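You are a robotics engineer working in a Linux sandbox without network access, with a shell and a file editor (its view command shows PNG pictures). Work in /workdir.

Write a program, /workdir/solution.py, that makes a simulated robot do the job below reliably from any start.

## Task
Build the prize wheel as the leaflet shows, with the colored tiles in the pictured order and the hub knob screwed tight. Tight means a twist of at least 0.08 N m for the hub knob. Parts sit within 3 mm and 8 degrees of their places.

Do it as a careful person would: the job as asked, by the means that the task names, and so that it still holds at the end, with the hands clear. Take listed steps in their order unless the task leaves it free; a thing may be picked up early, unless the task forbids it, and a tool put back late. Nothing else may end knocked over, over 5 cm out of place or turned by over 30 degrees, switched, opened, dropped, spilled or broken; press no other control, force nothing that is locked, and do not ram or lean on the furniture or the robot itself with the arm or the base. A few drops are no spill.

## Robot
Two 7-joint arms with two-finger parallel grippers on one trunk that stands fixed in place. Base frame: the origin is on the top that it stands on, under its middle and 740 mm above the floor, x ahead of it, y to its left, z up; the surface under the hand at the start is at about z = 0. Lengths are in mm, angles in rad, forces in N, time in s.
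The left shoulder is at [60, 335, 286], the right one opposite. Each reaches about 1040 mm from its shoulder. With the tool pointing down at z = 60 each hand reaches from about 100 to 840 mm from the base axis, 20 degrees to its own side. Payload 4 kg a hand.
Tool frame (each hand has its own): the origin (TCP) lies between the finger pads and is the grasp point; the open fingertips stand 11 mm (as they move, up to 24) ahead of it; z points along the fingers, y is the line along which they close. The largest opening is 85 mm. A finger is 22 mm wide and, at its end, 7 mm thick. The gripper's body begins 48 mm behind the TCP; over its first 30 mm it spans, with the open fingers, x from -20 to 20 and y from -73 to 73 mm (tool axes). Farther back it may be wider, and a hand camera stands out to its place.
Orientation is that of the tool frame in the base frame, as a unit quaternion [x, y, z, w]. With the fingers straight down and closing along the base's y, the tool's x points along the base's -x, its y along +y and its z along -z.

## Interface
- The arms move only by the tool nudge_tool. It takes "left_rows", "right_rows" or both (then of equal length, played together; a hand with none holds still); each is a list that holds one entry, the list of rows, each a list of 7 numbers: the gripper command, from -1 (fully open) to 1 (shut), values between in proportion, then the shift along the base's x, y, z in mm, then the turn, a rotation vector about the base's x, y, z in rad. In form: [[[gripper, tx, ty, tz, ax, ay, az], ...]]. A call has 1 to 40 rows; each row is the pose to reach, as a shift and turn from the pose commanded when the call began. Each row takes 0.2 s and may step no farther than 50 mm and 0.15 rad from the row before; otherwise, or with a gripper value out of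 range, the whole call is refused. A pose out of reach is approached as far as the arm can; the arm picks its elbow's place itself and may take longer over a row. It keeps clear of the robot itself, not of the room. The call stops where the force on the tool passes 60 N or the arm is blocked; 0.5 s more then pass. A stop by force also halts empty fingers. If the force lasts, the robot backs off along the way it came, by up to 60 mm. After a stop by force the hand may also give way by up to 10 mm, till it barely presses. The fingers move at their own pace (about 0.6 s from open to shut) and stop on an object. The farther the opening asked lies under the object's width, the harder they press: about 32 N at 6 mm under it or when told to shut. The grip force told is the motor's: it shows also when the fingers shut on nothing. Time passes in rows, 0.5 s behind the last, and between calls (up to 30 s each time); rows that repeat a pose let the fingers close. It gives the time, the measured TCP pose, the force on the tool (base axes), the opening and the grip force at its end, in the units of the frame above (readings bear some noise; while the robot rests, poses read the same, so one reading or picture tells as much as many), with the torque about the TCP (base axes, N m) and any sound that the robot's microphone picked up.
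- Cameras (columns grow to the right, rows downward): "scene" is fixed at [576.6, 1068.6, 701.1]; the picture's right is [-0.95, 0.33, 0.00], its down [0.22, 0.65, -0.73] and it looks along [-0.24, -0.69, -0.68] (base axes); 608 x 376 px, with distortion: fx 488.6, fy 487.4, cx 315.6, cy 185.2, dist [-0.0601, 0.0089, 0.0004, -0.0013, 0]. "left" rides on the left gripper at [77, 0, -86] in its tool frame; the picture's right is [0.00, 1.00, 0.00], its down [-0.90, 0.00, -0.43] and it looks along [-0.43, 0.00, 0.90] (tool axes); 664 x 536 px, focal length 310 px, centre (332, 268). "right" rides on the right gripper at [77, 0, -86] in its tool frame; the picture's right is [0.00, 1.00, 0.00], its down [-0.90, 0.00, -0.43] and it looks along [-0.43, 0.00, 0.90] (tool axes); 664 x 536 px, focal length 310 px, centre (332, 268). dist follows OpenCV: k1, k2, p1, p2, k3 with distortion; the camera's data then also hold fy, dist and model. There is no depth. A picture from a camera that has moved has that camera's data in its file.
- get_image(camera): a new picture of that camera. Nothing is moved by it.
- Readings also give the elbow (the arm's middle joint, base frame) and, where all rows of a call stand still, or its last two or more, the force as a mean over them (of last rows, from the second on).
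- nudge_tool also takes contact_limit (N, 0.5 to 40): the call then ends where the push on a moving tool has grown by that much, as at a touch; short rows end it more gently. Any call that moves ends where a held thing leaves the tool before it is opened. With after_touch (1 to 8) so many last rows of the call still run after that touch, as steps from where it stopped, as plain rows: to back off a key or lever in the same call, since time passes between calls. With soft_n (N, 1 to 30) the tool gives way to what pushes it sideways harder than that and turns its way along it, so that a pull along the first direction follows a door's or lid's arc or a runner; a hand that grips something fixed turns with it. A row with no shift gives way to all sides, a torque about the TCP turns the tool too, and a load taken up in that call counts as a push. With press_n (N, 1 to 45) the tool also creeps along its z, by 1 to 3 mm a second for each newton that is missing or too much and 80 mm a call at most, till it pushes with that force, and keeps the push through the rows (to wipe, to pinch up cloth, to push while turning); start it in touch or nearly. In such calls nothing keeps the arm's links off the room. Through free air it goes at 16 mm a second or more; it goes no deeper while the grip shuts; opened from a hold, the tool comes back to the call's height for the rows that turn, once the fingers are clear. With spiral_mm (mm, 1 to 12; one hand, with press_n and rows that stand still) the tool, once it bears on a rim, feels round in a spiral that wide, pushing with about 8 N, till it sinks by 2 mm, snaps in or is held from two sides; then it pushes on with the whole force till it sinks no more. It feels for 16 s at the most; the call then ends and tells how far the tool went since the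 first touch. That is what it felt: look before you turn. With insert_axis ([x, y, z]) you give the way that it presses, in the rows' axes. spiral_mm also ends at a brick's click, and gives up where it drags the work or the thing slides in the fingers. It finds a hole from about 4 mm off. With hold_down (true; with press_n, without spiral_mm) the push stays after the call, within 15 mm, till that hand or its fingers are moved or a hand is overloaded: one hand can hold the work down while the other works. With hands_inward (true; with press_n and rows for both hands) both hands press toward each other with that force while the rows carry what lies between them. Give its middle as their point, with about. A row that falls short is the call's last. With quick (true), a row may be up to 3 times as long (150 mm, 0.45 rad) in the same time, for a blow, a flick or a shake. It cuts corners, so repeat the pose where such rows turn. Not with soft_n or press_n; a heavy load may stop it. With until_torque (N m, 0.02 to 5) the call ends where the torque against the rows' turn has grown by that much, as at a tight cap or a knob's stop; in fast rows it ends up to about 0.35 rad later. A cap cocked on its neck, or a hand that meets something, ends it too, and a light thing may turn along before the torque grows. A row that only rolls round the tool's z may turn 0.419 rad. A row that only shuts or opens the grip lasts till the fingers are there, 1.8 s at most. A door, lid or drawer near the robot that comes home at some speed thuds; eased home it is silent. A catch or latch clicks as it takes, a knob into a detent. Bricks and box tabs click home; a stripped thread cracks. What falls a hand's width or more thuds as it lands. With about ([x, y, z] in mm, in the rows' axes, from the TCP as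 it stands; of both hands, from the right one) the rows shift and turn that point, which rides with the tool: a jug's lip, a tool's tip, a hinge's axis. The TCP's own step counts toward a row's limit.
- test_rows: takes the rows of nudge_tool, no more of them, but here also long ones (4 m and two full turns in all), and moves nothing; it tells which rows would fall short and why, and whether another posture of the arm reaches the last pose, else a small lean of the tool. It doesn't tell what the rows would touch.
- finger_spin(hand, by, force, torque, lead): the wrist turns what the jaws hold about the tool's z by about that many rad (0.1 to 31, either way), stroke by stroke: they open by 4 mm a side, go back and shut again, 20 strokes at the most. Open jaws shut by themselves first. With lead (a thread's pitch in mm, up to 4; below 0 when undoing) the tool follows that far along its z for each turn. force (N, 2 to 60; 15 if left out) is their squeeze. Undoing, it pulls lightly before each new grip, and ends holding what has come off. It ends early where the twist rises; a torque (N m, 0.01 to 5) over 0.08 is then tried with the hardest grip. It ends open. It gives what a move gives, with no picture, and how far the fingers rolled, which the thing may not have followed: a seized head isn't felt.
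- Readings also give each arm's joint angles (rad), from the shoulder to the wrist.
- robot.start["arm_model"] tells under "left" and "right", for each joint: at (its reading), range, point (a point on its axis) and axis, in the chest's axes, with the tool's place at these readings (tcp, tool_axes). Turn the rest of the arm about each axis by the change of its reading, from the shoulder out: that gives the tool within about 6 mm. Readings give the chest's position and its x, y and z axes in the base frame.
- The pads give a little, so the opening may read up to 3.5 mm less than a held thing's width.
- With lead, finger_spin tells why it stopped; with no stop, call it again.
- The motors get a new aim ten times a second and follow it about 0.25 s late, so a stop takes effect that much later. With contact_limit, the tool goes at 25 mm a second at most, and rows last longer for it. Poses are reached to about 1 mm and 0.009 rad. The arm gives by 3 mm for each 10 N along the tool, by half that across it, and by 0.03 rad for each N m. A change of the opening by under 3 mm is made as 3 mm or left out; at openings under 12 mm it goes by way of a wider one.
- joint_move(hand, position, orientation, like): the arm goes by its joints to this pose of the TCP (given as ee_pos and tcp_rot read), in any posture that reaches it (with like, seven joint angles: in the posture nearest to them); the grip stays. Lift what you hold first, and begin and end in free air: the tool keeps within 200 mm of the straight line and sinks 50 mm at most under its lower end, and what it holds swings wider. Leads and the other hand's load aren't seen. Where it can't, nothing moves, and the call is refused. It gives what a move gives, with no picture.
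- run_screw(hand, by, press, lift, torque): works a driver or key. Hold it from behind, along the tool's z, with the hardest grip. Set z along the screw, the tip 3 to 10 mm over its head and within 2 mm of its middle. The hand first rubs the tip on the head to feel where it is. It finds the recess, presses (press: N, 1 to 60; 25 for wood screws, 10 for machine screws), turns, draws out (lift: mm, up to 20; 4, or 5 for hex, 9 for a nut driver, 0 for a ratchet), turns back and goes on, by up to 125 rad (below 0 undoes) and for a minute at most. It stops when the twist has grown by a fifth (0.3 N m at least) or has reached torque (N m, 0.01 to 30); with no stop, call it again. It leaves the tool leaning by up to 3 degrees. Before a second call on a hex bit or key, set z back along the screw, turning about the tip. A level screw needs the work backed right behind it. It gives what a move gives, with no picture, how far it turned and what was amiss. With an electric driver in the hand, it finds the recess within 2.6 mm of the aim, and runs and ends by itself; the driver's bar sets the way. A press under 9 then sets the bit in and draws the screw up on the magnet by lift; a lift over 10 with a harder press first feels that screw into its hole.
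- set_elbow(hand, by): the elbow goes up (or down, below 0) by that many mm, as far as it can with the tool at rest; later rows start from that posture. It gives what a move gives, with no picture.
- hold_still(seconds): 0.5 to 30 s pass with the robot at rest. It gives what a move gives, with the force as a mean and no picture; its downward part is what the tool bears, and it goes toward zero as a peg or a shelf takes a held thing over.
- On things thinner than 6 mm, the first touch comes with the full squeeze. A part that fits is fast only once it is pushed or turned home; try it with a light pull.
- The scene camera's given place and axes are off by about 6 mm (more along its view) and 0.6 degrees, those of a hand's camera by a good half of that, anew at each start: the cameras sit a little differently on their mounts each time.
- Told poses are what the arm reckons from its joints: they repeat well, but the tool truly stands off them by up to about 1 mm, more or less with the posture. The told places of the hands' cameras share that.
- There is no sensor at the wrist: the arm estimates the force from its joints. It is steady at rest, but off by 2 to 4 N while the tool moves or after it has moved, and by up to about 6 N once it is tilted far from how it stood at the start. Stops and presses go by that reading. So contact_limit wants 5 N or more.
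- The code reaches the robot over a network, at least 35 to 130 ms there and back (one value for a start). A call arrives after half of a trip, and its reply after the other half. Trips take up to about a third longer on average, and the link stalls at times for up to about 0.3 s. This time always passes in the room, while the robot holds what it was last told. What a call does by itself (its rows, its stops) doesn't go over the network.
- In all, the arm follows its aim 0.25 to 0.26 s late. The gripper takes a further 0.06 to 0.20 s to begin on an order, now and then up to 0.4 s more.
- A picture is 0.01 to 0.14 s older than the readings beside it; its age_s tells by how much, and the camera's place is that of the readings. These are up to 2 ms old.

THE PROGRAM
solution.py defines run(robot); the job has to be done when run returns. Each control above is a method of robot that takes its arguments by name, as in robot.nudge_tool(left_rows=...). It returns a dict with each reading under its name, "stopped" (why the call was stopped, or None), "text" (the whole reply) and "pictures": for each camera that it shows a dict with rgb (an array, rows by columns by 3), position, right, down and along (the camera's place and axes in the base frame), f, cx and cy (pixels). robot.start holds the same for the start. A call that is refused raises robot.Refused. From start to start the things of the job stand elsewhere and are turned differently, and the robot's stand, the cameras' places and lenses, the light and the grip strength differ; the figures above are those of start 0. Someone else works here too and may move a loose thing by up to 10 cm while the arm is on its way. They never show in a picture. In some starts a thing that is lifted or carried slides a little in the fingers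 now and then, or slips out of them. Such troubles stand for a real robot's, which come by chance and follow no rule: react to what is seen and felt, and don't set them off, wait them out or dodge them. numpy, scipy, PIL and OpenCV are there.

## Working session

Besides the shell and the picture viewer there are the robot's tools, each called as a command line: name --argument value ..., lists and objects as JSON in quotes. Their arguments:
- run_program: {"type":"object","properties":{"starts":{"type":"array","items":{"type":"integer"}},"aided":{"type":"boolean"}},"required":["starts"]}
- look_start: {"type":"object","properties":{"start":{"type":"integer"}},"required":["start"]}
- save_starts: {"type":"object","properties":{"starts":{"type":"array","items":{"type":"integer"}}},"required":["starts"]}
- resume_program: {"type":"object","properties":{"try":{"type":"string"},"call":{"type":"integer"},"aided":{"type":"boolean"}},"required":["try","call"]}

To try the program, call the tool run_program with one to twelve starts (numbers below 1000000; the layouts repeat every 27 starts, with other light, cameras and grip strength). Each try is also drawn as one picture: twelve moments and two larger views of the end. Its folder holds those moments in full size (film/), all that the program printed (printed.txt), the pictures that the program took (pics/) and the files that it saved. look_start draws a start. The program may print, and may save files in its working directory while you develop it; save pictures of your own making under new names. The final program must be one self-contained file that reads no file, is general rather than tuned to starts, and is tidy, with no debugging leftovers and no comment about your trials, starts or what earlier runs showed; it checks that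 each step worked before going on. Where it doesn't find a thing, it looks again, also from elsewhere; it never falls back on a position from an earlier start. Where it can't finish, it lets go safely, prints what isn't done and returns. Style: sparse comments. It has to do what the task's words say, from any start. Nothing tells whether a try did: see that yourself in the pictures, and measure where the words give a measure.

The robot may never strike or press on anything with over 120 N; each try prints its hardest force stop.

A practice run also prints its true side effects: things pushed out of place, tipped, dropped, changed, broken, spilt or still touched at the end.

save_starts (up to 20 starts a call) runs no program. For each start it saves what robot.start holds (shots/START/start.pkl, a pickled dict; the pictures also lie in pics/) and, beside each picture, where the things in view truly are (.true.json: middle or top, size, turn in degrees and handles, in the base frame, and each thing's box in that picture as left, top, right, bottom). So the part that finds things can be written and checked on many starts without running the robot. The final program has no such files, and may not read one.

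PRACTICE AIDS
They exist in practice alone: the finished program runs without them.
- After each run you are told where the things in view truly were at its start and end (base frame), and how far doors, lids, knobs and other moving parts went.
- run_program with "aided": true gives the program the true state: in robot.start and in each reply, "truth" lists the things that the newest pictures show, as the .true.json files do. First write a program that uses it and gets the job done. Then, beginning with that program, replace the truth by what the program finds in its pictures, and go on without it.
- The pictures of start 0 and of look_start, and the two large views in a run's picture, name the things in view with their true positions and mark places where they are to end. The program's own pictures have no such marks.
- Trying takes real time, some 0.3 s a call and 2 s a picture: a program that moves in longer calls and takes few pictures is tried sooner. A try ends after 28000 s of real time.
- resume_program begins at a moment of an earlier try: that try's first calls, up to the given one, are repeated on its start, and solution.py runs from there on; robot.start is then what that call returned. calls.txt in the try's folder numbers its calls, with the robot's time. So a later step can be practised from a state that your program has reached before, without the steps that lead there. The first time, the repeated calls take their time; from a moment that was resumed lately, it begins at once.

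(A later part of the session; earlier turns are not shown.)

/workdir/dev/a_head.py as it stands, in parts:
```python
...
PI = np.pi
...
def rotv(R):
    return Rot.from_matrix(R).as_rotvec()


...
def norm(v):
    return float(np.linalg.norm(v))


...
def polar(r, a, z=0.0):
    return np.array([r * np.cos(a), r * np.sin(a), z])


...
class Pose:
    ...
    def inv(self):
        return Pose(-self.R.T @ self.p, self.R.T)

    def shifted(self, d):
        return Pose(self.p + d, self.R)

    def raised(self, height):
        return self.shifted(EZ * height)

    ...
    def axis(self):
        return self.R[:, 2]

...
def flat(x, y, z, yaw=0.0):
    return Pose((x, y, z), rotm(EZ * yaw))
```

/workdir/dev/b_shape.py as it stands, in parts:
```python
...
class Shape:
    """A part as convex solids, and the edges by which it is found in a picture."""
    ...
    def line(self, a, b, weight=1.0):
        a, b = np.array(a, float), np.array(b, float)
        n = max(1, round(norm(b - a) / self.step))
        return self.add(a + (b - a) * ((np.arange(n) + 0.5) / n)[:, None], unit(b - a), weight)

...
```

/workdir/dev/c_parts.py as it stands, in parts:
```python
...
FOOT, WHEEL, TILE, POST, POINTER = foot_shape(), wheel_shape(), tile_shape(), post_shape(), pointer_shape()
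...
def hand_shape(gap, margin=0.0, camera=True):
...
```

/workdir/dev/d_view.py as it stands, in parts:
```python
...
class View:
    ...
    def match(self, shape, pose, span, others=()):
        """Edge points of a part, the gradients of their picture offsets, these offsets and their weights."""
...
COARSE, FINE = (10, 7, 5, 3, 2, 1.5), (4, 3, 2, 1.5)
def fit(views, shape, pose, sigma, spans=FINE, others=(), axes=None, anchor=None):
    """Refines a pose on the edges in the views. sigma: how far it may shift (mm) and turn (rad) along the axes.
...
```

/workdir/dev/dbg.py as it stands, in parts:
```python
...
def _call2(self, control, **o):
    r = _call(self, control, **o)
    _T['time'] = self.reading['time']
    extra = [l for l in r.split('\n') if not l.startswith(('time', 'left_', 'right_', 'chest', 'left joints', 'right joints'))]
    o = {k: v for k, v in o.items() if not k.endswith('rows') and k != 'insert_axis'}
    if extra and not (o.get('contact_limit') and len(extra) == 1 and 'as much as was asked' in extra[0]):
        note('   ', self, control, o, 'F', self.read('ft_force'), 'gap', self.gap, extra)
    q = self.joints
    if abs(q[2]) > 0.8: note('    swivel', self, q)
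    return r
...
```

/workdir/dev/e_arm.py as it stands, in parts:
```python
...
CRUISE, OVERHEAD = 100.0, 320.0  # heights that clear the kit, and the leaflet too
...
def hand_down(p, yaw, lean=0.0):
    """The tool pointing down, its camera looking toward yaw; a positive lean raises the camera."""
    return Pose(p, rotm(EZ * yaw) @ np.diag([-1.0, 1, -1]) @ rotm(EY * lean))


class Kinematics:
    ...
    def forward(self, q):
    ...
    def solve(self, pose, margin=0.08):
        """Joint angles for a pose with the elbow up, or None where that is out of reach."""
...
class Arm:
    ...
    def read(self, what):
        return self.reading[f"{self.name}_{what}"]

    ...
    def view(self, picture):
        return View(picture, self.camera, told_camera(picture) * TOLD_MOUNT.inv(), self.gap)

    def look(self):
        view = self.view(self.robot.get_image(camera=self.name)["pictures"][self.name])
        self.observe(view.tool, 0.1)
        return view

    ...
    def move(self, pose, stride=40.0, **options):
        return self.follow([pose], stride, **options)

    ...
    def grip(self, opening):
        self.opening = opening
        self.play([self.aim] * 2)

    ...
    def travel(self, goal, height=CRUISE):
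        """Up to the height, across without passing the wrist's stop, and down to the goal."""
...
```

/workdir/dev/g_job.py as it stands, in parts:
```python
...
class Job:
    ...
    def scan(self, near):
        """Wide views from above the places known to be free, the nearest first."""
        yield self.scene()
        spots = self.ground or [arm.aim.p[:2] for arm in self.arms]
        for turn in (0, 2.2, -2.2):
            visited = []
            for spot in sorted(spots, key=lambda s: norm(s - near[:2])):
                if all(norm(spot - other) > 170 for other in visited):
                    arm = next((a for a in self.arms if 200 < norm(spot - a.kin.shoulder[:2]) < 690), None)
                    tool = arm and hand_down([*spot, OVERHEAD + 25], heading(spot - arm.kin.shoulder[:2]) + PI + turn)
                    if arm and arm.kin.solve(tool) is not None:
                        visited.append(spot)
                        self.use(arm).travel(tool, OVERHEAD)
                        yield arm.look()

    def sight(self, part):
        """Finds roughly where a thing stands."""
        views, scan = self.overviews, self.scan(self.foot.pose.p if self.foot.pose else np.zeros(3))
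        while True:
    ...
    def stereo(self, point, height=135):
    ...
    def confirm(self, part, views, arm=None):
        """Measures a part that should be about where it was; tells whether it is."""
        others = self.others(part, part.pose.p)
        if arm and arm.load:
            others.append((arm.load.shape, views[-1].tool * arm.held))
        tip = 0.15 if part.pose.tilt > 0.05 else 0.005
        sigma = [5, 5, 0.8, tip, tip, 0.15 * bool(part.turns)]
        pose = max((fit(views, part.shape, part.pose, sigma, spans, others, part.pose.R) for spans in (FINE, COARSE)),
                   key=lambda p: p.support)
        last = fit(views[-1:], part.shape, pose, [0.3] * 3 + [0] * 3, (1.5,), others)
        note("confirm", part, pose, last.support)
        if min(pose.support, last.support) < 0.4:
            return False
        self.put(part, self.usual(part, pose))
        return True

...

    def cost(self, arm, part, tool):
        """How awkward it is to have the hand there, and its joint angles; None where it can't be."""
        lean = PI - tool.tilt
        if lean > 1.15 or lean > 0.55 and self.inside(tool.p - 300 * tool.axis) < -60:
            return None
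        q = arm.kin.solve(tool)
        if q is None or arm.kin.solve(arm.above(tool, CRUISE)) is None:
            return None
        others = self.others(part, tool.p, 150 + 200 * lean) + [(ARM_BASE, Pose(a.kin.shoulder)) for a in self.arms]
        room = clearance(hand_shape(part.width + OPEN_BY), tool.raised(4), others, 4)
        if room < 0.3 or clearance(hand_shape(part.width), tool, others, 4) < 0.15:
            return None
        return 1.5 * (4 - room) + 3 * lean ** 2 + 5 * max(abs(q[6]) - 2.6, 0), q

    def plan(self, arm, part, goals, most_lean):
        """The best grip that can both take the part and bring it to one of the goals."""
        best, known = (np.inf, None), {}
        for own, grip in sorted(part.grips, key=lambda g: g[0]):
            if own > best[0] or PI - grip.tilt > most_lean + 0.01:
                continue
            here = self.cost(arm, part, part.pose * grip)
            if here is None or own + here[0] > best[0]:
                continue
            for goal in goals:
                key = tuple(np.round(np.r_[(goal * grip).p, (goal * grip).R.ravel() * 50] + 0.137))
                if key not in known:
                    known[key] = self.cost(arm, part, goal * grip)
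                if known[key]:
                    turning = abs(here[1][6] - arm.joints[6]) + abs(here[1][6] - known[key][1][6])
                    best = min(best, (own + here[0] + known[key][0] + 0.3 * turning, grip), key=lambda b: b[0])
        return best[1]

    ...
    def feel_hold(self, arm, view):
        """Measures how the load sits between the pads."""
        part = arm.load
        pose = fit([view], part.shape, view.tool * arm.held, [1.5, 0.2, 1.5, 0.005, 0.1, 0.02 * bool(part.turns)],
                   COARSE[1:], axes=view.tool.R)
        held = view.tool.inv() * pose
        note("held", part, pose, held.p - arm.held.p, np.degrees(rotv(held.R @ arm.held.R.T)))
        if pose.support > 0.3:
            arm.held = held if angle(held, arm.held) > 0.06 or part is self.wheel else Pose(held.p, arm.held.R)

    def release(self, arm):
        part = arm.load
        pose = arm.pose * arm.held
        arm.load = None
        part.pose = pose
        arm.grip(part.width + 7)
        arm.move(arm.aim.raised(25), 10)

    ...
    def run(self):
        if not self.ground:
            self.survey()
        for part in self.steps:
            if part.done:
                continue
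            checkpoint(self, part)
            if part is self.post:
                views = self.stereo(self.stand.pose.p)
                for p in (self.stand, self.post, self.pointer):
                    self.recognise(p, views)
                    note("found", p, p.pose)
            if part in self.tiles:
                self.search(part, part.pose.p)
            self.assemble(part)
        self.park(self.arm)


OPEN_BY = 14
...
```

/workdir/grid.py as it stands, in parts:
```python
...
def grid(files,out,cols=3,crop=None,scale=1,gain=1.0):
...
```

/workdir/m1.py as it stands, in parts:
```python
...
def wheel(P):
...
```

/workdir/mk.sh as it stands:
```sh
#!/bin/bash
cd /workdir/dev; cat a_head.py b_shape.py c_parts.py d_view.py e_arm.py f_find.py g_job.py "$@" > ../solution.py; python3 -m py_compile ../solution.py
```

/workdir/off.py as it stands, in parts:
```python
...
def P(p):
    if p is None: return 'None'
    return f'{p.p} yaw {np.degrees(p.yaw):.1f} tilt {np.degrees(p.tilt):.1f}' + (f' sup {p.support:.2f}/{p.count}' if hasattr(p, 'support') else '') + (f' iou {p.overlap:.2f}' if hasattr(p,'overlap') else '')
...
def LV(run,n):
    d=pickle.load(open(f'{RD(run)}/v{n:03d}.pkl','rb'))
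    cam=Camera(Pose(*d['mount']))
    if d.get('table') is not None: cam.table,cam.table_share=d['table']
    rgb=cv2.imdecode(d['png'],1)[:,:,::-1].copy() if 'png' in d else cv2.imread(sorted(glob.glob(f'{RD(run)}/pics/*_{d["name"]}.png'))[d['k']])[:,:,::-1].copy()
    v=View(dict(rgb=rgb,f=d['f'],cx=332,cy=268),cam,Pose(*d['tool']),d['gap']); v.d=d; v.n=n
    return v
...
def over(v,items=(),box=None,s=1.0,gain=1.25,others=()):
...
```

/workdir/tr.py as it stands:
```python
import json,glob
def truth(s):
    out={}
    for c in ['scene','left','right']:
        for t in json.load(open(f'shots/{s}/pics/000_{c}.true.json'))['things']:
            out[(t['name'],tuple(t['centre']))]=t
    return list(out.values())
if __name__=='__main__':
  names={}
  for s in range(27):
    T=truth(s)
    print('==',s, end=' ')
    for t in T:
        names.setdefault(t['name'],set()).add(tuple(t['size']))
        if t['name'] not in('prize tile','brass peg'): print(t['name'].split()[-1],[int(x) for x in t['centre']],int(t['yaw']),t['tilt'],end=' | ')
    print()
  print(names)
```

View /workdir/v/a.png

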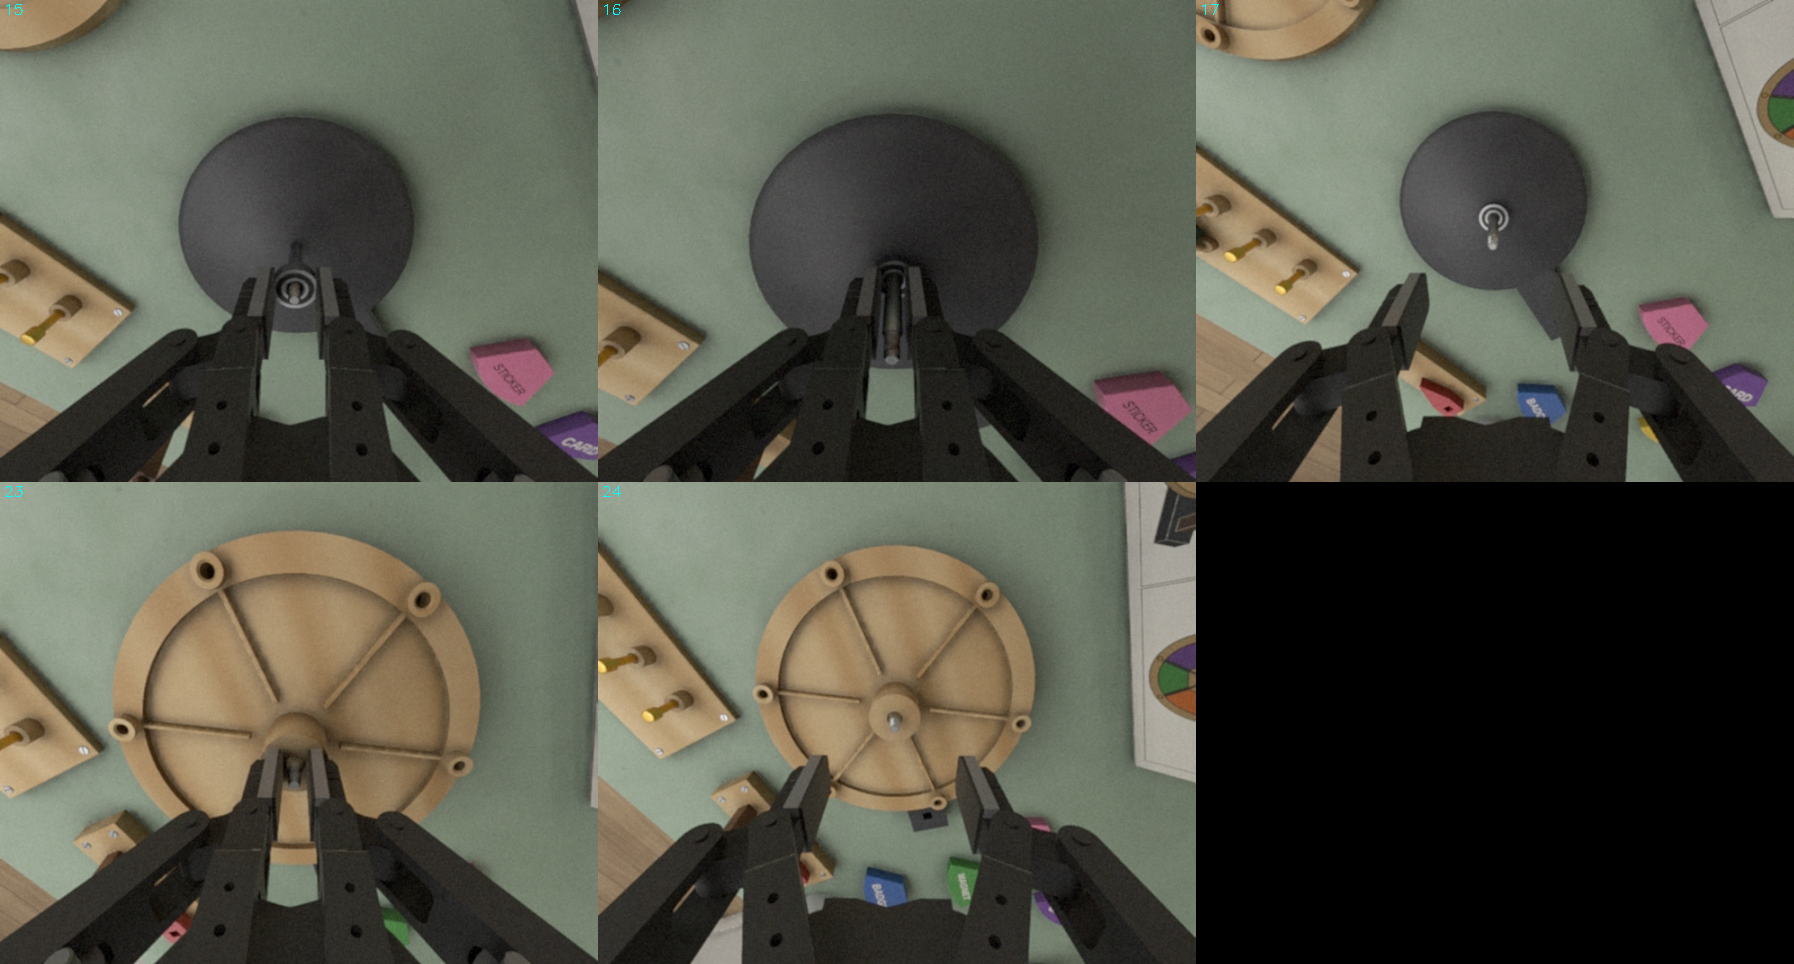

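View /workdir/runs/016_start0/film.png

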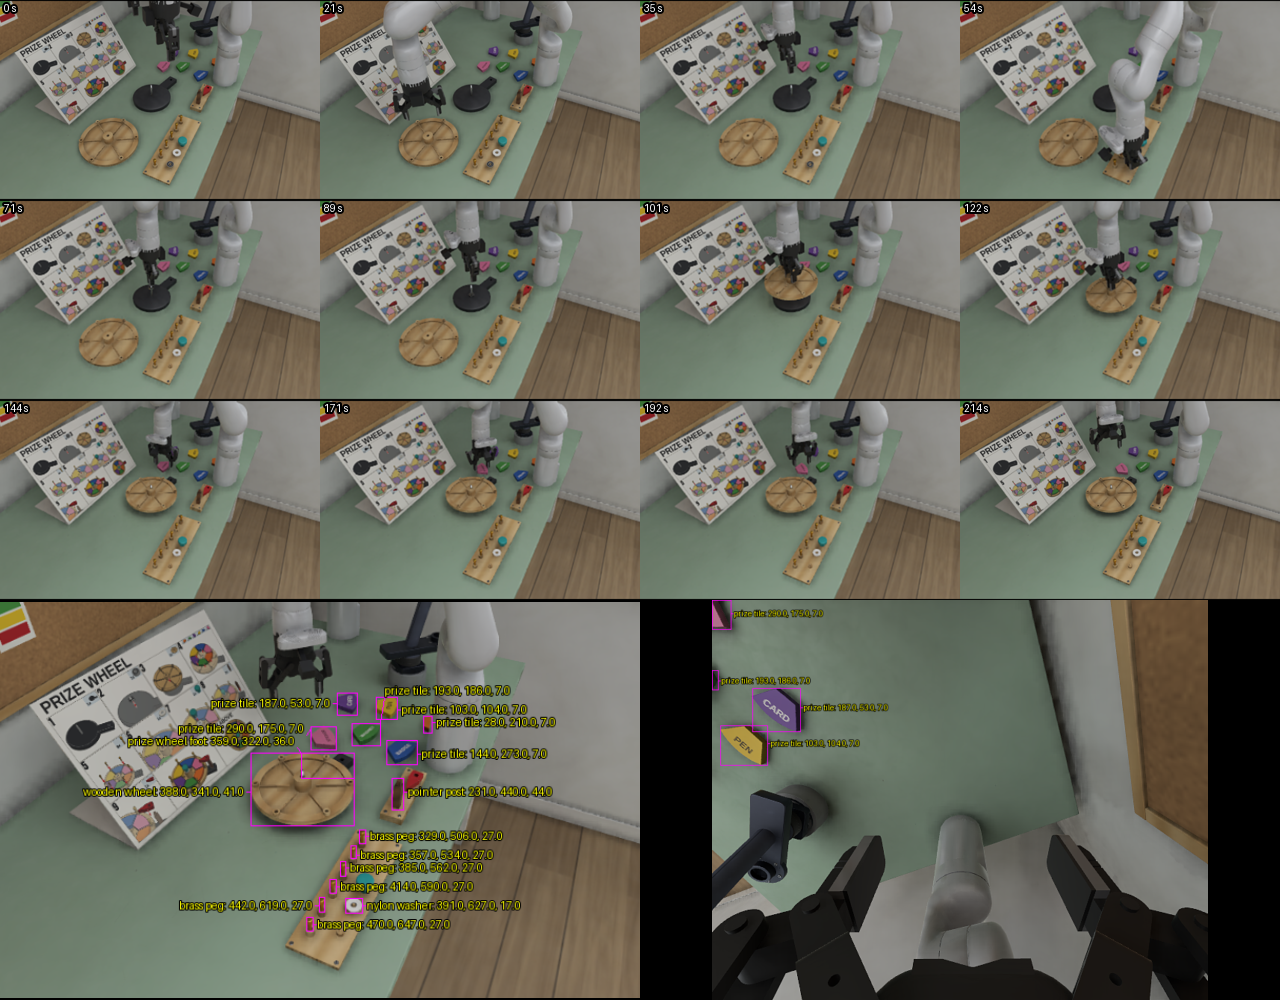

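```bash
cd /workdir; cat > t1.py <<'E'
from off import *
w=flat(387.53,340.97,24.65,np.radians(-146.8))
for n in range(22,43):
    v=LV('016',n); p=fit([v],WHEEL,w,[2,2,.5,.005,.005,.2],COARSE); 
    print(n,P(p))
    if p.support>0.45 and p.count>100: w=p
E
python3 t1.py
```

```text
22 [387.71 340.86  24.68] yaw -147.0 tilt 0.2 sup 0.59/449
23 [387.29 341.02  24.53] yaw -146.9 tilt 0.1 sup 0.56/536
24 [387.53 340.97  24.67] yaw -146.8 tilt 0.1 sup 0.60/721
25 [387.82 340.4   24.89] yaw -145.0 tilt 0.0 sup 0.53/227
26 [387.6  340.8   24.93] yaw -144.1 tilt 0.0 sup 0.55/113
27 [387.59 340.63  24.92] yaw -142.9 tilt 0.0 sup 0.60/58
28 [387.6  340.8   24.93] yaw -144.1 tilt 0.0 sup 0.00/0
29 [387.7  340.77  25.  ] yaw -144.8 tilt 0.1 sup 0.50/180
30 [387.61 340.66  25.04] yaw -144.8 tilt 0.1 sup 0.56/251
31 [387.41 340.52  24.95] yaw -144.7 tilt 0.2 sup 0.54/205
32 [387.49 340.71  25.  ] yaw -144.7 tilt 0.2 sup 0.73/86
33 [387.33 340.73  25.07] yaw -144.8 tilt 0.2 sup 0.49/178
34 [387.55 340.47  25.25] yaw -144.8 tilt 0.2 sup 0.54/255
35 [387.31 340.69  25.2 ] yaw -144.9 tilt 0.2 sup 0.52/204
36 [387.51 340.57  25.01] yaw -144.6 tilt 0.2 sup 0.71/88
37 [387.48 340.74  25.19] yaw -144.7 tilt 0.2 sup 0.47/178
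38 [387.92 340.55  25.16] yaw -144.8 tilt 0.2 sup 0.55/250
39 [387.51 340.39  25.24] yaw -144.7 tilt 0.2 sup 0.56/206
40 [387.47 340.54  25.13] yaw -144.7 tilt 0.2 sup 0.68/89
41 [387.24 340.48  25.23] yaw -144.6 tilt 0.3 sup 0.49/180
42 [387.37 340.75  25.32] yaw -145.0 tilt 0.3 sup 0.53/254
```

```bash
cd /workdir; cat > t1.py <<'E'
from off import *
w=flat(387.53,340.7,25,np.radians(-144.8))
grid([over(LV('016',n),[(WHEEL,w)],s=0.9) for n in (24,25,26,30,34,42)],'v/a.png',3)
E
python3 t1.py
```

```text
(no output)
```

View /workdir/v/a.png

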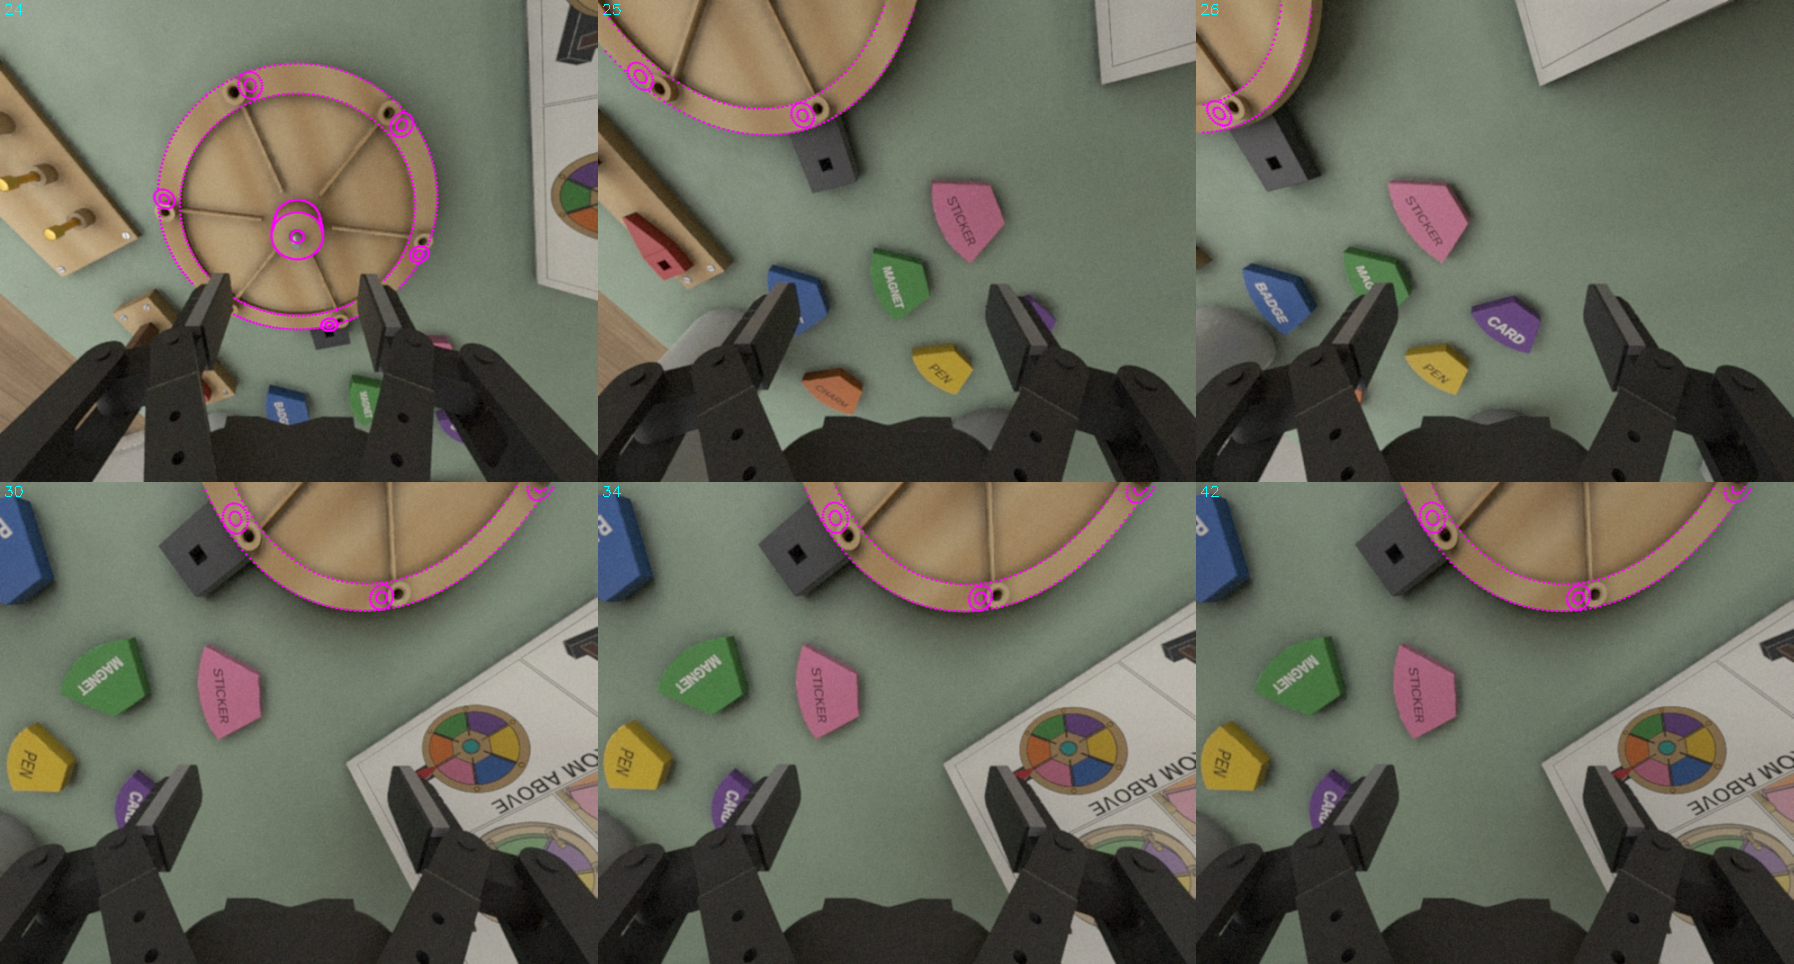

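```bash
cd /workdir; cat > t1.py <<'E'
from off import *
vs=[LV('016',n) for n in (1,2,3,18,19)]
w=fit(vs,WHEEL,flat(586.7,495.9,0,np.radians(-135.1)),[2,2,.5,.005,.005,.1]); print(P(w))
def score(shape,pose=w):
    t=0;n=0
    for v in vs:
        X,G,o,ww,f=v.match(shape,pose,1.5)
        t+=(ww*np.exp(-o**2/0.3)).sum(); n+=len(o)
    return t/max(n,1)
for z in (5,8,9,10,11,12):
    r=[]
    for h in np.arange(0.5,2.6,.25):
        s=Shape(2)
        for a in np.arange(6)*PI/3:
            for sg in (-1,1): s.line(*flat(0,0,z,a)([(35,sg*h,0),(80,sg*h,0)]))
        r.append(round(score(s),2))
    print(z,r)
v=vs[4]
s=Shape(3)
for a in np.arange(6)*PI/3:
    s.line(*flat(0,0,10,a)([(28.5,0,0),(85.5,0,0)]))
grid([over(v,[(s,w)],s=2,box=(80,0,600,400))],'v/a.png',1)
E
python3 t1.py
```

```text
[586.58 495.93   0.  ] yaw -135.1 tilt 0.1 sup 0.71/3848
5 [np.float64(0.28), np.float64(0.2), np.float64(0.18), np.float64(0.2), np.float64(0.22), np.float64(0.23), np.float64(0.22), np.float64(0.19), np.float64(0.15)]
8 [np.float64(0.3), np.float64(0.26), np.float64(0.19), np.float64(0.16), np.float64(0.19), np.float64(0.22), np.float64(0.23), np.float64(0.21), np.float64(0.18)]
9 [np.float64(0.28), np.float64(0.31), np.float64(0.3), np.float64(0.28), np.float64(0.25), np.float64(0.19), np.float64(0.15), np.float64(0.15), np.float64(0.15)]
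10 [np.float64(0.24), np.float64(0.35), np.float64(0.42), np.float64(0.38), np.float64(0.27), np.float64(0.18), np.float64(0.11), np.float64(0.08), np.float64(0.1)]
11 [np.float64(0.23), np.float64(0.35), np.float64(0.42), np.float64(0.38), np.float64(0.28), np.float64(0.2), np.float64(0.13), np.float64(0.08), np.float64(0.06)]
12 [np.float64(0.17), np.float64(0.28), np.float64(0.39), np.float64(0.38), np.float64(0.28), np.float64(0.18), np.float64(0.14), np.float64(0.12), np.float64(0.09)]
```

View /workdir/v/a.png

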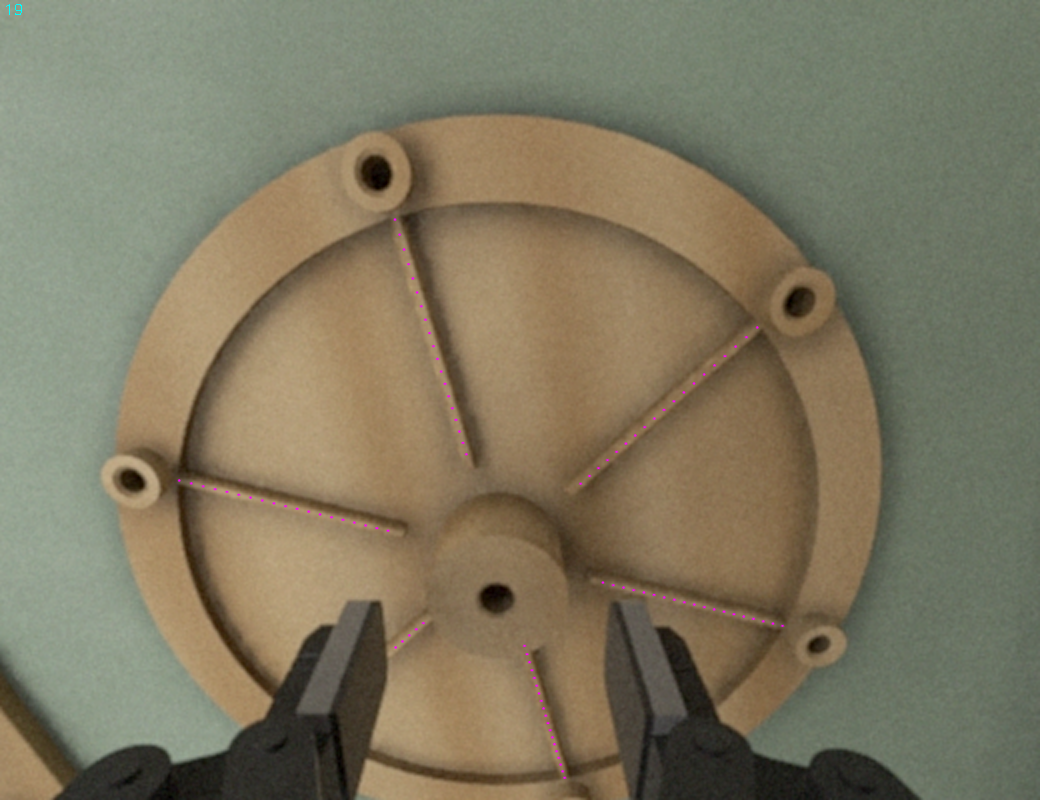

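```bash
cd /workdir; cat > sub.py <<'E'
def sub(f,a,b):
    s=open(f).read(); assert a in s,(f,a); open(f,'w').write(s.replace(a,b))
E
python3 - <<'E'
from sub import sub
g='dev/g_job.py'
sub(g,"""        pose = max((fit(views, part.shape, part.pose, sigma, spans, others, part.pose.R) for spans in (FINE, COARSE)),
                   key=lambda p: p.support)
""","""        pose = max((fit(views, part.shape, part.pose, sigma, spans, others, part.pose.R) for spans in (FINE, COARSE)),
                   key=lambda p: p.support)
        if part is self.wheel and pose.support < 0.8:
            pose = max((fit(views, WHEEL, pose * flat(0, 0, 0, a), sigma, COARSE[2:], others, pose.R)
                        for a in np.radians(range(-28, 29, 4))), key=lambda p: p.support)
""")
sub(g,"""        held = view.tool.inv() * pose
""","""        if part is self.wheel and pose.support < 0.8:
            pose = max((fit([view], WHEEL, pose * flat(0, 0, 0, a), [1, 1, 1, .05, .05, .1], COARSE[2:])
                        for a in np.radians(range(-28, 29, 4))), key=lambda p: p.support)
        held = view.tool.inv() * pose
""")
sub(g,"def cost(self, arm, part, tool):","def cost(self, arm, part, tool, open_by=5):")
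sub(g,"hand_shape(part.width + OPEN_BY)","hand_shape(part.width + open_by)")
sub(g,"here = self.cost(arm, part, part.pose * grip)","here = self.cost(arm, part, part.pose * grip, OPEN_BY)")
sub(g,"arm.grip(part.width + 7)","arm.grip(part.width + 5)")
sub(g,"""        arm.look()
        arm.move(arm.aim.raised(25), 10)
        arm.opening = 60
""","""        arm.look()
        arm.grip(30 if part in (self.bearing, self.wheel) else 0)
        arm.move(arm.aim.raised(25), 10)
        arm.opening = 60
""")
sub(g,"""            if part in self.tiles:
                self.search""","""            if part in self.tiles:
                self.confirm(self.wheel, self.stereo(self.wheel.pose.p, 160))
                self.search""")
sub('dev/dbg.py',"'left joints', 'right joints'","'left joints', 'right joints', 'stops so far'")
E
./mk.sh dbg.py; echo /workdir/runs/016_start0/ck83.pkl > resume.txt; ls runs/016_start0/ck*; sed -n 82,84p runs/016_start0/calls.txt
```

```text
runs/016_start0/ck23.pkl
runs/016_start0/ck53.pkl
runs/016_start0/ck83.pkl
82 134.0 s nudge_tool
83 134.2 s get_image
84 136.2 s nudge_tool
```

resume_program --try "016_start0" --call 83

```text
start 0: the program crashed; ended at 196 s after 44 calls; force stops 1, the hardest at 60 N; side effects: none; picture: runs/017_start0/film.png
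truly, at the start (base frame, mm): prize wheel foot middle [359.0, 322.0, 36.0], turned -147.0 degrees; ball bearing middle [427.0, 662.0, 19.0], turned -135.0 degrees; wooden wheel middle [587.0, 496.0, 16.0], turned -135.0 degrees; prize tile middle [274.0, 154.0, 7.0], turned -134.0 degrees; brass peg middle [470.0, 647.0, 27.0], turned -135.0 degrees; prize tile middle [144.0, 273.0, 7.0], turned -152.0 degrees; brass peg middle [442.0, 619.0, 27.0], turned -135.0 degrees; prize tile middle [103.0, 104.0, 7.0], turned -122.0 degrees; brass peg middle [414.0, 590.0, 27.0], turned -135.0 degrees; prize tile middle [187.0, 53.0, 7.0], turned -113.0 degrees; brass peg middle [385.0, 562.0, 27.0], turned -135.0 degrees; prize tile middle [193.0, 186.0, 7.0], turned -147.0 degrees; brass peg middle [357.0, 534.0, 27.0], turned -135.0 degrees; prize tile middle [28.0, 210.0, 7.0], turned -120.0 degrees; brass peg middle [329.0, 506.0, 27.0], turned -135.0 degrees; nylon washer middle [391.0, 627.0, 17.0], turned -135.0 degrees
truly, at the end (base frame, mm): prize wheel foot middle [359.0, 322.0, 36.0], turned -147.0 degrees; wooden wheel middle [388.0, 341.0, 41.0], turned -138.0 degrees; prize tile middle [369.0, 285.0, 36.0], turned -18.0 degrees; brass peg middle [470.0, 647.0, 27.0], turned -135.0 degrees; prize tile middle [144.0, 273.0, 7.0], turned -152.0 degrees; brass peg middle [442.0, 619.0, 27.0], turned -135.0 degrees; prize tile middle [103.0, 104.0, 7.0], turned -122.0 degrees; brass peg middle [414.0, 590.0, 27.0], turned -135.0 degrees; prize tile middle [187.0, 53.0, 7.0], turned -113.0 degrees; brass peg middle [385.0, 562.0, 27.0], turned -135.0 degrees; prize tile middle [193.0, 186.0, 7.0], turned -147.0 degrees; brass peg middle [357.0, 534.0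, 27.0], turned -135.0 degrees; prize tile middle [28.0, 210.0, 7.0], turned -120.0 degrees; brass peg middle [329.0, 506.0, 27.0], turned -135.0 degrees; nylon washer middle [391.0, 627.0, 17.0], turned -135.0 degrees; pointer post middle [231.0, 440.0, 44.0], turned -135.0 degrees
.76 -1.1   2.36  1.13  0.75  0.46]
[149 v6] confirm pink tile [273.96 153.94   6.2 ] yaw 135.7 tilt 0.2 sup 0.86/359 0.92
[152 v6]     swivel left [ 0.01  0.82 -0.98  2.38  1.29  0.69  0.33]
[154 v6]     swivel left [ 0.01  0.82 -0.98  2.38  1.29  0.69  0.32]
[155 v6]     swivel left [-0.07  0.76 -1.09  2.36  1.13  0.74  0.46]
[160 v7] held pink tile [368.03 284.58  55.09] yaw -108.9 tilt 1.7 sup 0.78/153 [-0.45  0.19 -0.31] [-0.09  1.66  0.22]
[160 v7] confirm wheel [387.5  341.12  24.77] yaw -138.6 tilt 0.1 sup 0.87/447 0.87
[163 v7] touch pink tile [ 0.32 -0.28 -0.68]
[165 v7] press pink tile 8 [ 0.52 -0.48 -0.88] [-1.2, -1.9, 7.7]
[167 v8] press pink tile 14 [ 0.52 -0.58 -1.58] [-1.0, -1.9, 12.2]
[176 v9] tamp pink tile 10 -1.75 [-2.2, -4.0, 9.8]
[179 v9] tamp pink tile 20 -2.05 [-4.1, -4.2, 18.9]
[181 v9] tamp pink tile 30 -2.45 [-4.8, -4.3, 29.3]
[185 v10]     swivel left [-0.5   0.41 -0.83  2.17  0.45  0.74 -0.29]
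[185 v11] confirm wheel [387.41 341.14  24.8 ] yaw -138.1 tilt 0.5 sup 0.87/740 0.87
[185 v11] confirm pink tile [368.99 285.    36.21] yaw -108.1 tilt 0.2 sup 1.00/174 1.00
[185 v11] seated pink tile [ 0.05  0.42 -0.09]
[185 v11] CHECKPOINT 119 blue tile
[186 v11]     swivel left [-0.58  0.35 -0.88  2.12  0.37  0.82 -0.2 ]
[188 v12]     swivel left [-0.82  0.44 -0.85  2.01  0.43  0.87  0.05]
[188 v13] confirm wheel [387.5  341.33  24.9 ] yaw -138.1 tilt 0.6 sup 0.89/1545 0.89
[196 v14]     right nudge_tool {} F [0.4, 1.0, 0.4] gap 85.30 ["right hand out of reach, approached as far as the arm can: row 2 (row 2: the arm would meet the robot's body; short by 23.0 mm and 0.0 rad)"]
[196 v14] TROUBLE the arm did not get there
Traceback (most recent call last):
  File "solution.py", line 1374, in run
    job.run()
    ~~~~~~~^^
  File "solution.py", line 1275, in run
    self.search(part, part.pose.p)
    ~~~~~~~~~~~^^^^^^^^^^^^^^^^^^^
  File "solution.py", line 991, in search
    if self.recognise(part, self.stereo(near)):
                            ~~~~~~~~~~~^^^^^^
  File "solution.py", line 969, in stereo
    return [arm.travel(tool) or arm.look() for tool in pair]
            ~~~~~~~~~~^^^^^^
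  File "solution.py", line 697, in travel
    raise Trouble("the arm did not get there")
<run_path>.Trouble: the arm did not get there
```

```bash
cd /workdir; cut -c1-220 runs/017_start0/printed.txt | head -30; cat > t1.py <<'E'
from off import *
import glob
print(len(glob.glob('runs/017_start0/pics/*left.png')))
E
python3 t1.py; ls runs/017_start0/pics | head -5
```

```text
[0 v0] CHECKPOINT 83 pink tile
[137 v2] confirm wheel [387.58 341.09  24.43] yaw -138.6 tilt 0.1 sup 0.89/1498 0.90
[142 v4] recognise pink tile True [273.78 153.74   6.02] yaw 136.2 tilt 0.0
[148 v4]     swivel left [-0.26  0.66 -1.36  2.28  0.87  0.91  0.66]
[148 v5] confirm pink tile [273.75 153.81   6.5 ] yaw 135.8 tilt 0.0 sup 0.83/178 0.83
[149 v5]     swivel left [-0.07  0.76 -1.1   2.36  1.13  0.75  0.46]
[149 v6] confirm pink tile [273.96 153.94   6.2 ] yaw 135.7 tilt 0.2 sup 0.86/359 0.92
[152 v6]     swivel left [ 0.01  0.82 -0.98  2.38  1.29  0.69  0.33]
[154 v6]     swivel left [ 0.01  0.82 -0.98  2.38  1.29  0.69  0.32]
[155 v6]     swivel left [-0.07  0.76 -1.09  2.36  1.13  0.74  0.46]
[160 v7] held pink tile [368.03 284.58  55.09] yaw -108.9 tilt 1.7 sup 0.78/153 [-0.45  0.19 -0.31] [-0.09  1.66  0.22]
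[160 v7] confirm wheel [387.5  341.12  24.77] yaw -138.6 tilt 0.1 sup 0.87/447 0.87
[163 v7] touch pink tile [ 0.32 -0.28 -0.68]
[165 v7] press pink tile 8 [ 0.52 -0.48 -0.88] [-1.2, -1.9, 7.7]
[167 v8] press pink tile 14 [ 0.52 -0.58 -1.58] [-1.0, -1.9, 12.2]
[176 v9] tamp pink tile 10 -1.75 [-2.2, -4.0, 9.8]
[179 v9] tamp pink tile 20 -2.05 [-4.1, -4.2, 18.9]
[181 v9] tamp pink tile 30 -2.45 [-4.8, -4.3, 29.3]
[185 v10]     swivel left [-0.5   0.41 -0.83  2.17  0.45  0.74 -0.29]
[185 v11] confirm wheel [387.41 341.14  24.8 ] yaw -138.1 tilt 0.5 sup 0.87/740 0.87
[185 v11] confirm pink tile [368.99 285.    36.21] yaw -108.1 tilt 0.2 sup 1.00/174 1.00
[185 v11] seated pink tile [ 0.05  0.42 -0.09]
[185 v11] CHECKPOINT 119 blue tile
[186 v11]     swivel left [-0.58  0.35 -0.88  2.12  0.37  0.82 -0.2 ]
[188 v12]     swivel left [-0.82  0.44 -0.85  2.01  0.43  0.87  0.05]
[188 v13] confirm wheel [387.5  341.33  24.9 ] yaw -138.1 tilt 0.6 sup 0.89/1545 0.89
[196 v14]     right nudge_tool {} F [0.4, 1.0, 0.4] gap 85.30 ["right hand out of reach, approached as far as the arm can: row 2 (row 2: the arm would meet the robot's body; short by 23.0 mm and 0.0 rad)"]
[196 v14] TROUBLE the arm did not get there
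Traceback (most recent call last):
14
103_left.json
103_left.png
105_left.json
105_left.png
108_left.json
```

View /workdir/runs/017_start0/film.png

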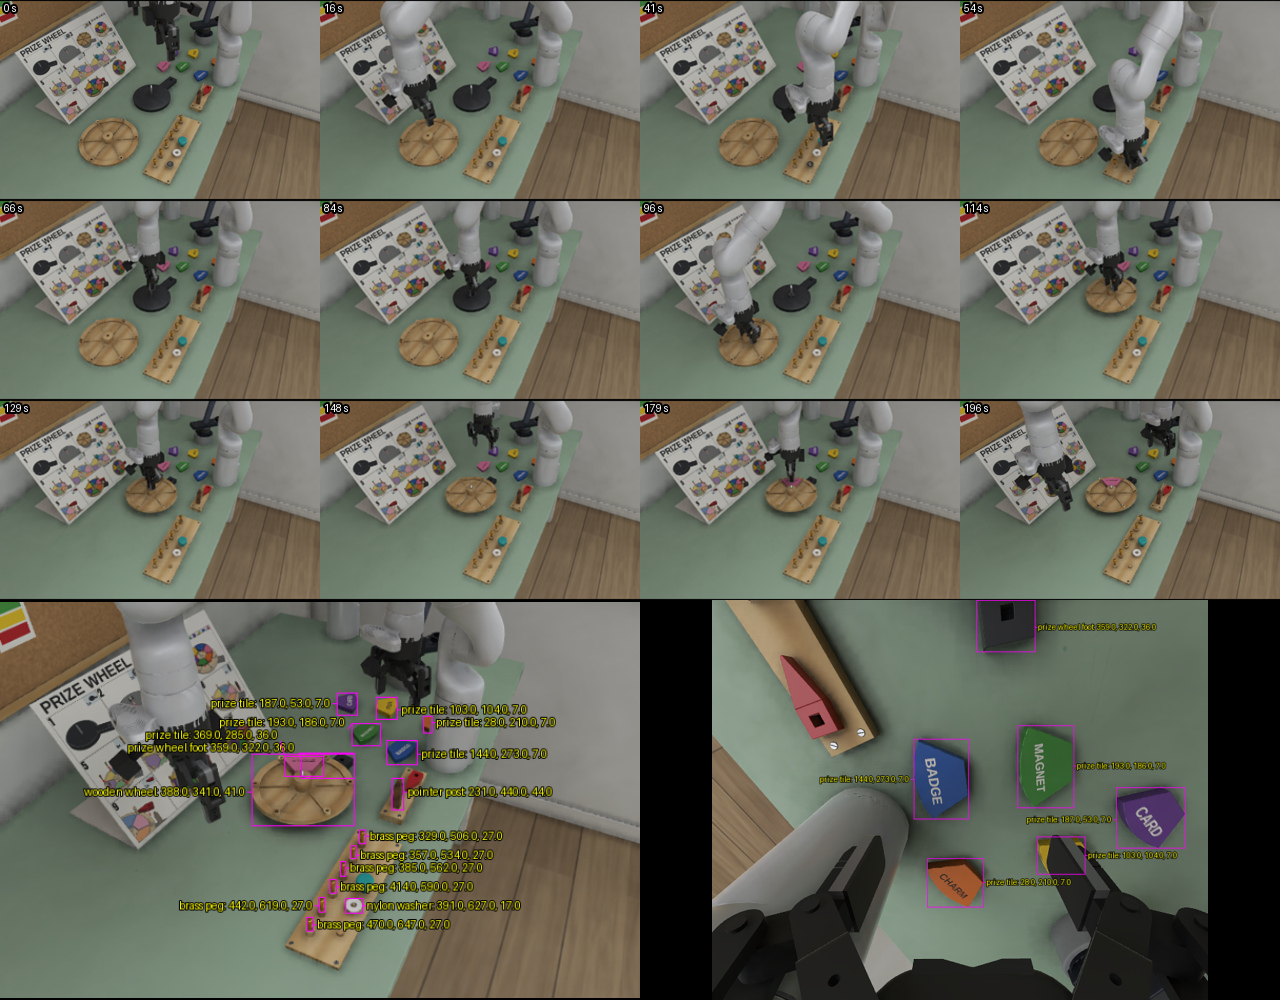

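```bash
cd /workdir; python3 - <<'E'
from tr import truth
import numpy as np
for s in range(27):
    T=[t for t in truth(s) if t['name']=='prize tile']
    out=[]
    for t in T:
        c=np.array(t['centre'][:2]); d=[np.linalg.norm(c-[60,sg*335]) for sg in (1,-1)]
        out.append((min(d),f"({c[0]:.0f},{c[1]:.0f}) y{t['yaw']:.0f} d{min(d):.0f}/{max(d):.0f}"))
    print(s,' | '.join(o[1] for o in sorted(out)))
E
```

```text
0 (144,273) y-152 d104/614 | (28,210) y-120 d129/546 | (193,186) y-147 d200/538 | (103,104) y-122 d235/441 | (274,154) y-134 d280/534 | (187,53) y-113 d309/408
1 (206,-226) y141 d182/580 | (130,-130) y120 d217/470 | (175,-57) y136 d301/409 | (307,-118) y170 d329/516 | (286,37) y122 d374/435 | (361,-45) y144 d418/485
2 (139,265) y-132 d106/605 | (36,208) y-137 d129/544 | (139,125) y-143 d224/467 | (239,185) y-128 d234/550 | (216,50) y-135 d325/415 | (308,109) y-142 d336/509
3 (150,271) y-165 d110/613 | (36,199) y-123 d138/535 | (220,206) y-128 d206/564 | (144,136) y-129 d216/478 | (274,146) y-153 d286/526 | (182,71) y-131 d291/424
4 (133,274) y-144 d95/613 | (54,182) y-119 d153/517 | (206,220) y-121 d186/574 | (104,104) y-139 d235/441 | (287,134) y-127 d303/521 | (201,27) y-141 d339/388
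5 (9,230) y-154 d117/567 | (163,271) y-126 d121/615 | (228,220) y-132 d204/580 | (137,119) y-145 d229/460 | (278,139) y-153 d293/522 | (189,48) y-145 d315/404
6 (158,252) y-134 d128/595 | (223,203) y-125 d210/562 | (147,125) y-131 d227/468 | (294,130) y-161 d311/521 | (216,51) y-113 d324/416
7 (160,273) y-142 d118/616 | (62,204) y-110 d131/539 | (187,182) y-114 d199/532 | (111,102) y-156 d239/440 | (280,134) y-137 d298/518 | (214,6) y-109 d363/374
8 (158,260) y-126 d123/603 | (41,164) y-128 d172/499 | (197,191) y-140 d199/544 | (122,122) y-142 d222/461 | (290,147) y-133 d297/534 | (186,62) y-138 d301/417
9 (199,-217) y137 d182/569 | (90,-121) y170 d216/457 | (288,-136) y138 d303/523 | (217,-65) y134 d312/430 | (296,53) y103 d368/454 | (339,-78) y136 d379/498
10 (165,-267) y153 d125/611 | (99,-117) y132 d221/454 | (271,-143) y154 d285/522 | (198,-62) y127 d306/420 | (338,-86) y136 d373/505 | (284,26) y109 d382/425
11 (128,277) y-133 d89/616 | (237,233) y-162 d204/595 | (143,134) y-151 d217/476 | (229,57) y-116 d325/427 | (355,126) y-119 d362/547
12 (167,279) y-142 d121/623 | (43,193) y-161 d143/528 | (216,199) y-126 d207/556 | (142,129) y-136 d222/471 | (284,153) y-129 d289/537 | (209,39) y-117 d331/403
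13 (151,266) y-105 d114/608 | (220,213) y-133 d201/571 | (115,112) y-142 d230/450 | (202,65) y-108 d305/424 | (317,138) y-146 d324/538
14 (152,265) y-157 d116/607 | (209,193) y-131 d206/549 | (124,116) y-123 d228/456 | (286,144) y-152 d296/530 | (183,20) y-114 d338/376
15 (148,259) y-132 d116/600 | (191,193) y-133 d193/544 | (122,113) y-142 d230/452 | (282,153) y-142 d287/536 | (224,51) y-131 d328/419
16 (154,267) y-148 d116/609 | (207,198) y-133 d201/553 | (133,132) y-135 d216/473 | (301,134) y-145 d314/527 | (252,14) y-132 d374/398
17 (86,217) y-108 d121/553 | (178,272) y-137 d134/618 | (220,189) y-142 d217/548 | (114,103) y-117 d238/441 | (286,141) y-133 d298/527 | (206,39) y-134 d330/401
18 (141,269) y-138 d104/609 | (85,166) y-132 d171/502 | (221,239) y-136 d187/596 | (149,127) y-128 d226/470 | (290,150) y-150 d295/537 | (209,73) y-134 d301/434
19 (168,-246) y132 d140/591 | (101,-114) y148 d225/451 | (267,-128) y123 d293/507 | (181,-64) y131 d297/417 | (346,77) y113 d385/502 | (338,-67) y133 d386/489
20 (148,281) y-115 d103/622 | (57,197) y-110 d138/532 | (124,115) y-147 d229/455 | (277,171) y-128 d272/551 | (196,31) y-106 d333/390 | (326,112) y-131 d347/520
21 (62,197) y-167 d138/532 | (209,322) y-139 d150/674 | (135,127) y-133 d221/468 | (244,187) y-140 d236/553 | (328,114) y-136 d347/523 | (254,7) y-152 d381/393
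22 (149,266) y-148 d113/608 | (131,133) y-135 d214/473 | (239,189) y-129 d231/554 | (291,126) y-147 d312/516 | (305,6) y-154 d410/420
23 (204,-229) y137 d179/582 | (114,-94) y149 d247/432 | (231,-138) y108 d261/503 | (177,-42) y132 d315/395 | (263,3) y173 d389/394 | (369,-40) y135 d427/486
24 (140,273) y-120 d101/613 | (221,211) y-126 d203/569 | (119,112) y-136 d231/451 | (208,68) y-141 d305/429 | (300,133) y-156 d314/526
25 (159,265) y-141 d121/608 | (30,194) y-118 d144/530 | (198,198) y-141 d194/551 | (132,124) y-136 d223/465 | (277,133) y-134 d296/516 | (257,-7) y-109 d383/395
26 (148,275) y-150 d107/616 | (65,187) y-122 d148/522 | (233,200) y-143 d219/562 | (116,107) y-129 d235/446 | (187,67) y-149 d297/422 | (305,127) y-113 d321/523
```

```bash
cd /workdir; cat > dev/x4.py <<'E'
np.set_printoptions(precision=2, suppress=True, linewidth=170)
def run(robot):
    a=Arm(robot,'left'); b=Arm(robot,'right')
    b.travel(hand_down([260,-250,350],PI+0.4),OVERHEAD)
    a.travel(hand_down([380,330,200],PI),OVERHEAD)
    print('hand',a.kin.hand,a.kin.upper,a.kin.fore,a.kin.limits)
    first=True
    for d in (89,110,135,200):
      for off in (0,25):
        for sign in (1,-1):
          out=[]
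          for lean in (10,20,30,40,50,60):
            if sign<0 and lean>40: continue
            ang=np.radians(-40)
            p=a.kin.shoulder*[1,1,0]+polar(d,ang,8)
            yaw=ang+np.radians(off)+(PI if sign<0 else 0)
            t=hand_down(p,yaw,np.radians(lean*sign))
            if (t.axis@polar(1,ang))>0: t=hand_down(p,yaw+PI,np.radians(lean*sign))
            t=t.shifted(-10*t.axis)
            q=a.kin.solve(t,0)
            if q is None: out.append(f'{lean}:noik'); continue
            q0=a.joints
            path=[a.kin.forward(q0+s*(q-q0))[0] for s in np.linspace(0,1,12)[1:]]
            path=[Pose([*c.p[:2],max(c.p[2],100)],c.R) for c in path]+[t.raised(50),t]
            rows=[[-1.0,*map(float,c.p-a.aim.p),*map(float,rotv(c.R@a.aim.R.T))] for c in path]
            r=robot.test_rows(left_rows=[rows])
            if first: print(r); first=False
            out.append(f"{lean}:q7={q[6]:.1f} {r['text'][:150]}")
          print(d,off,sign); print('   '+'\n   '.join(out))
E
./mk.sh x4.py
```

```text
(no output)
```

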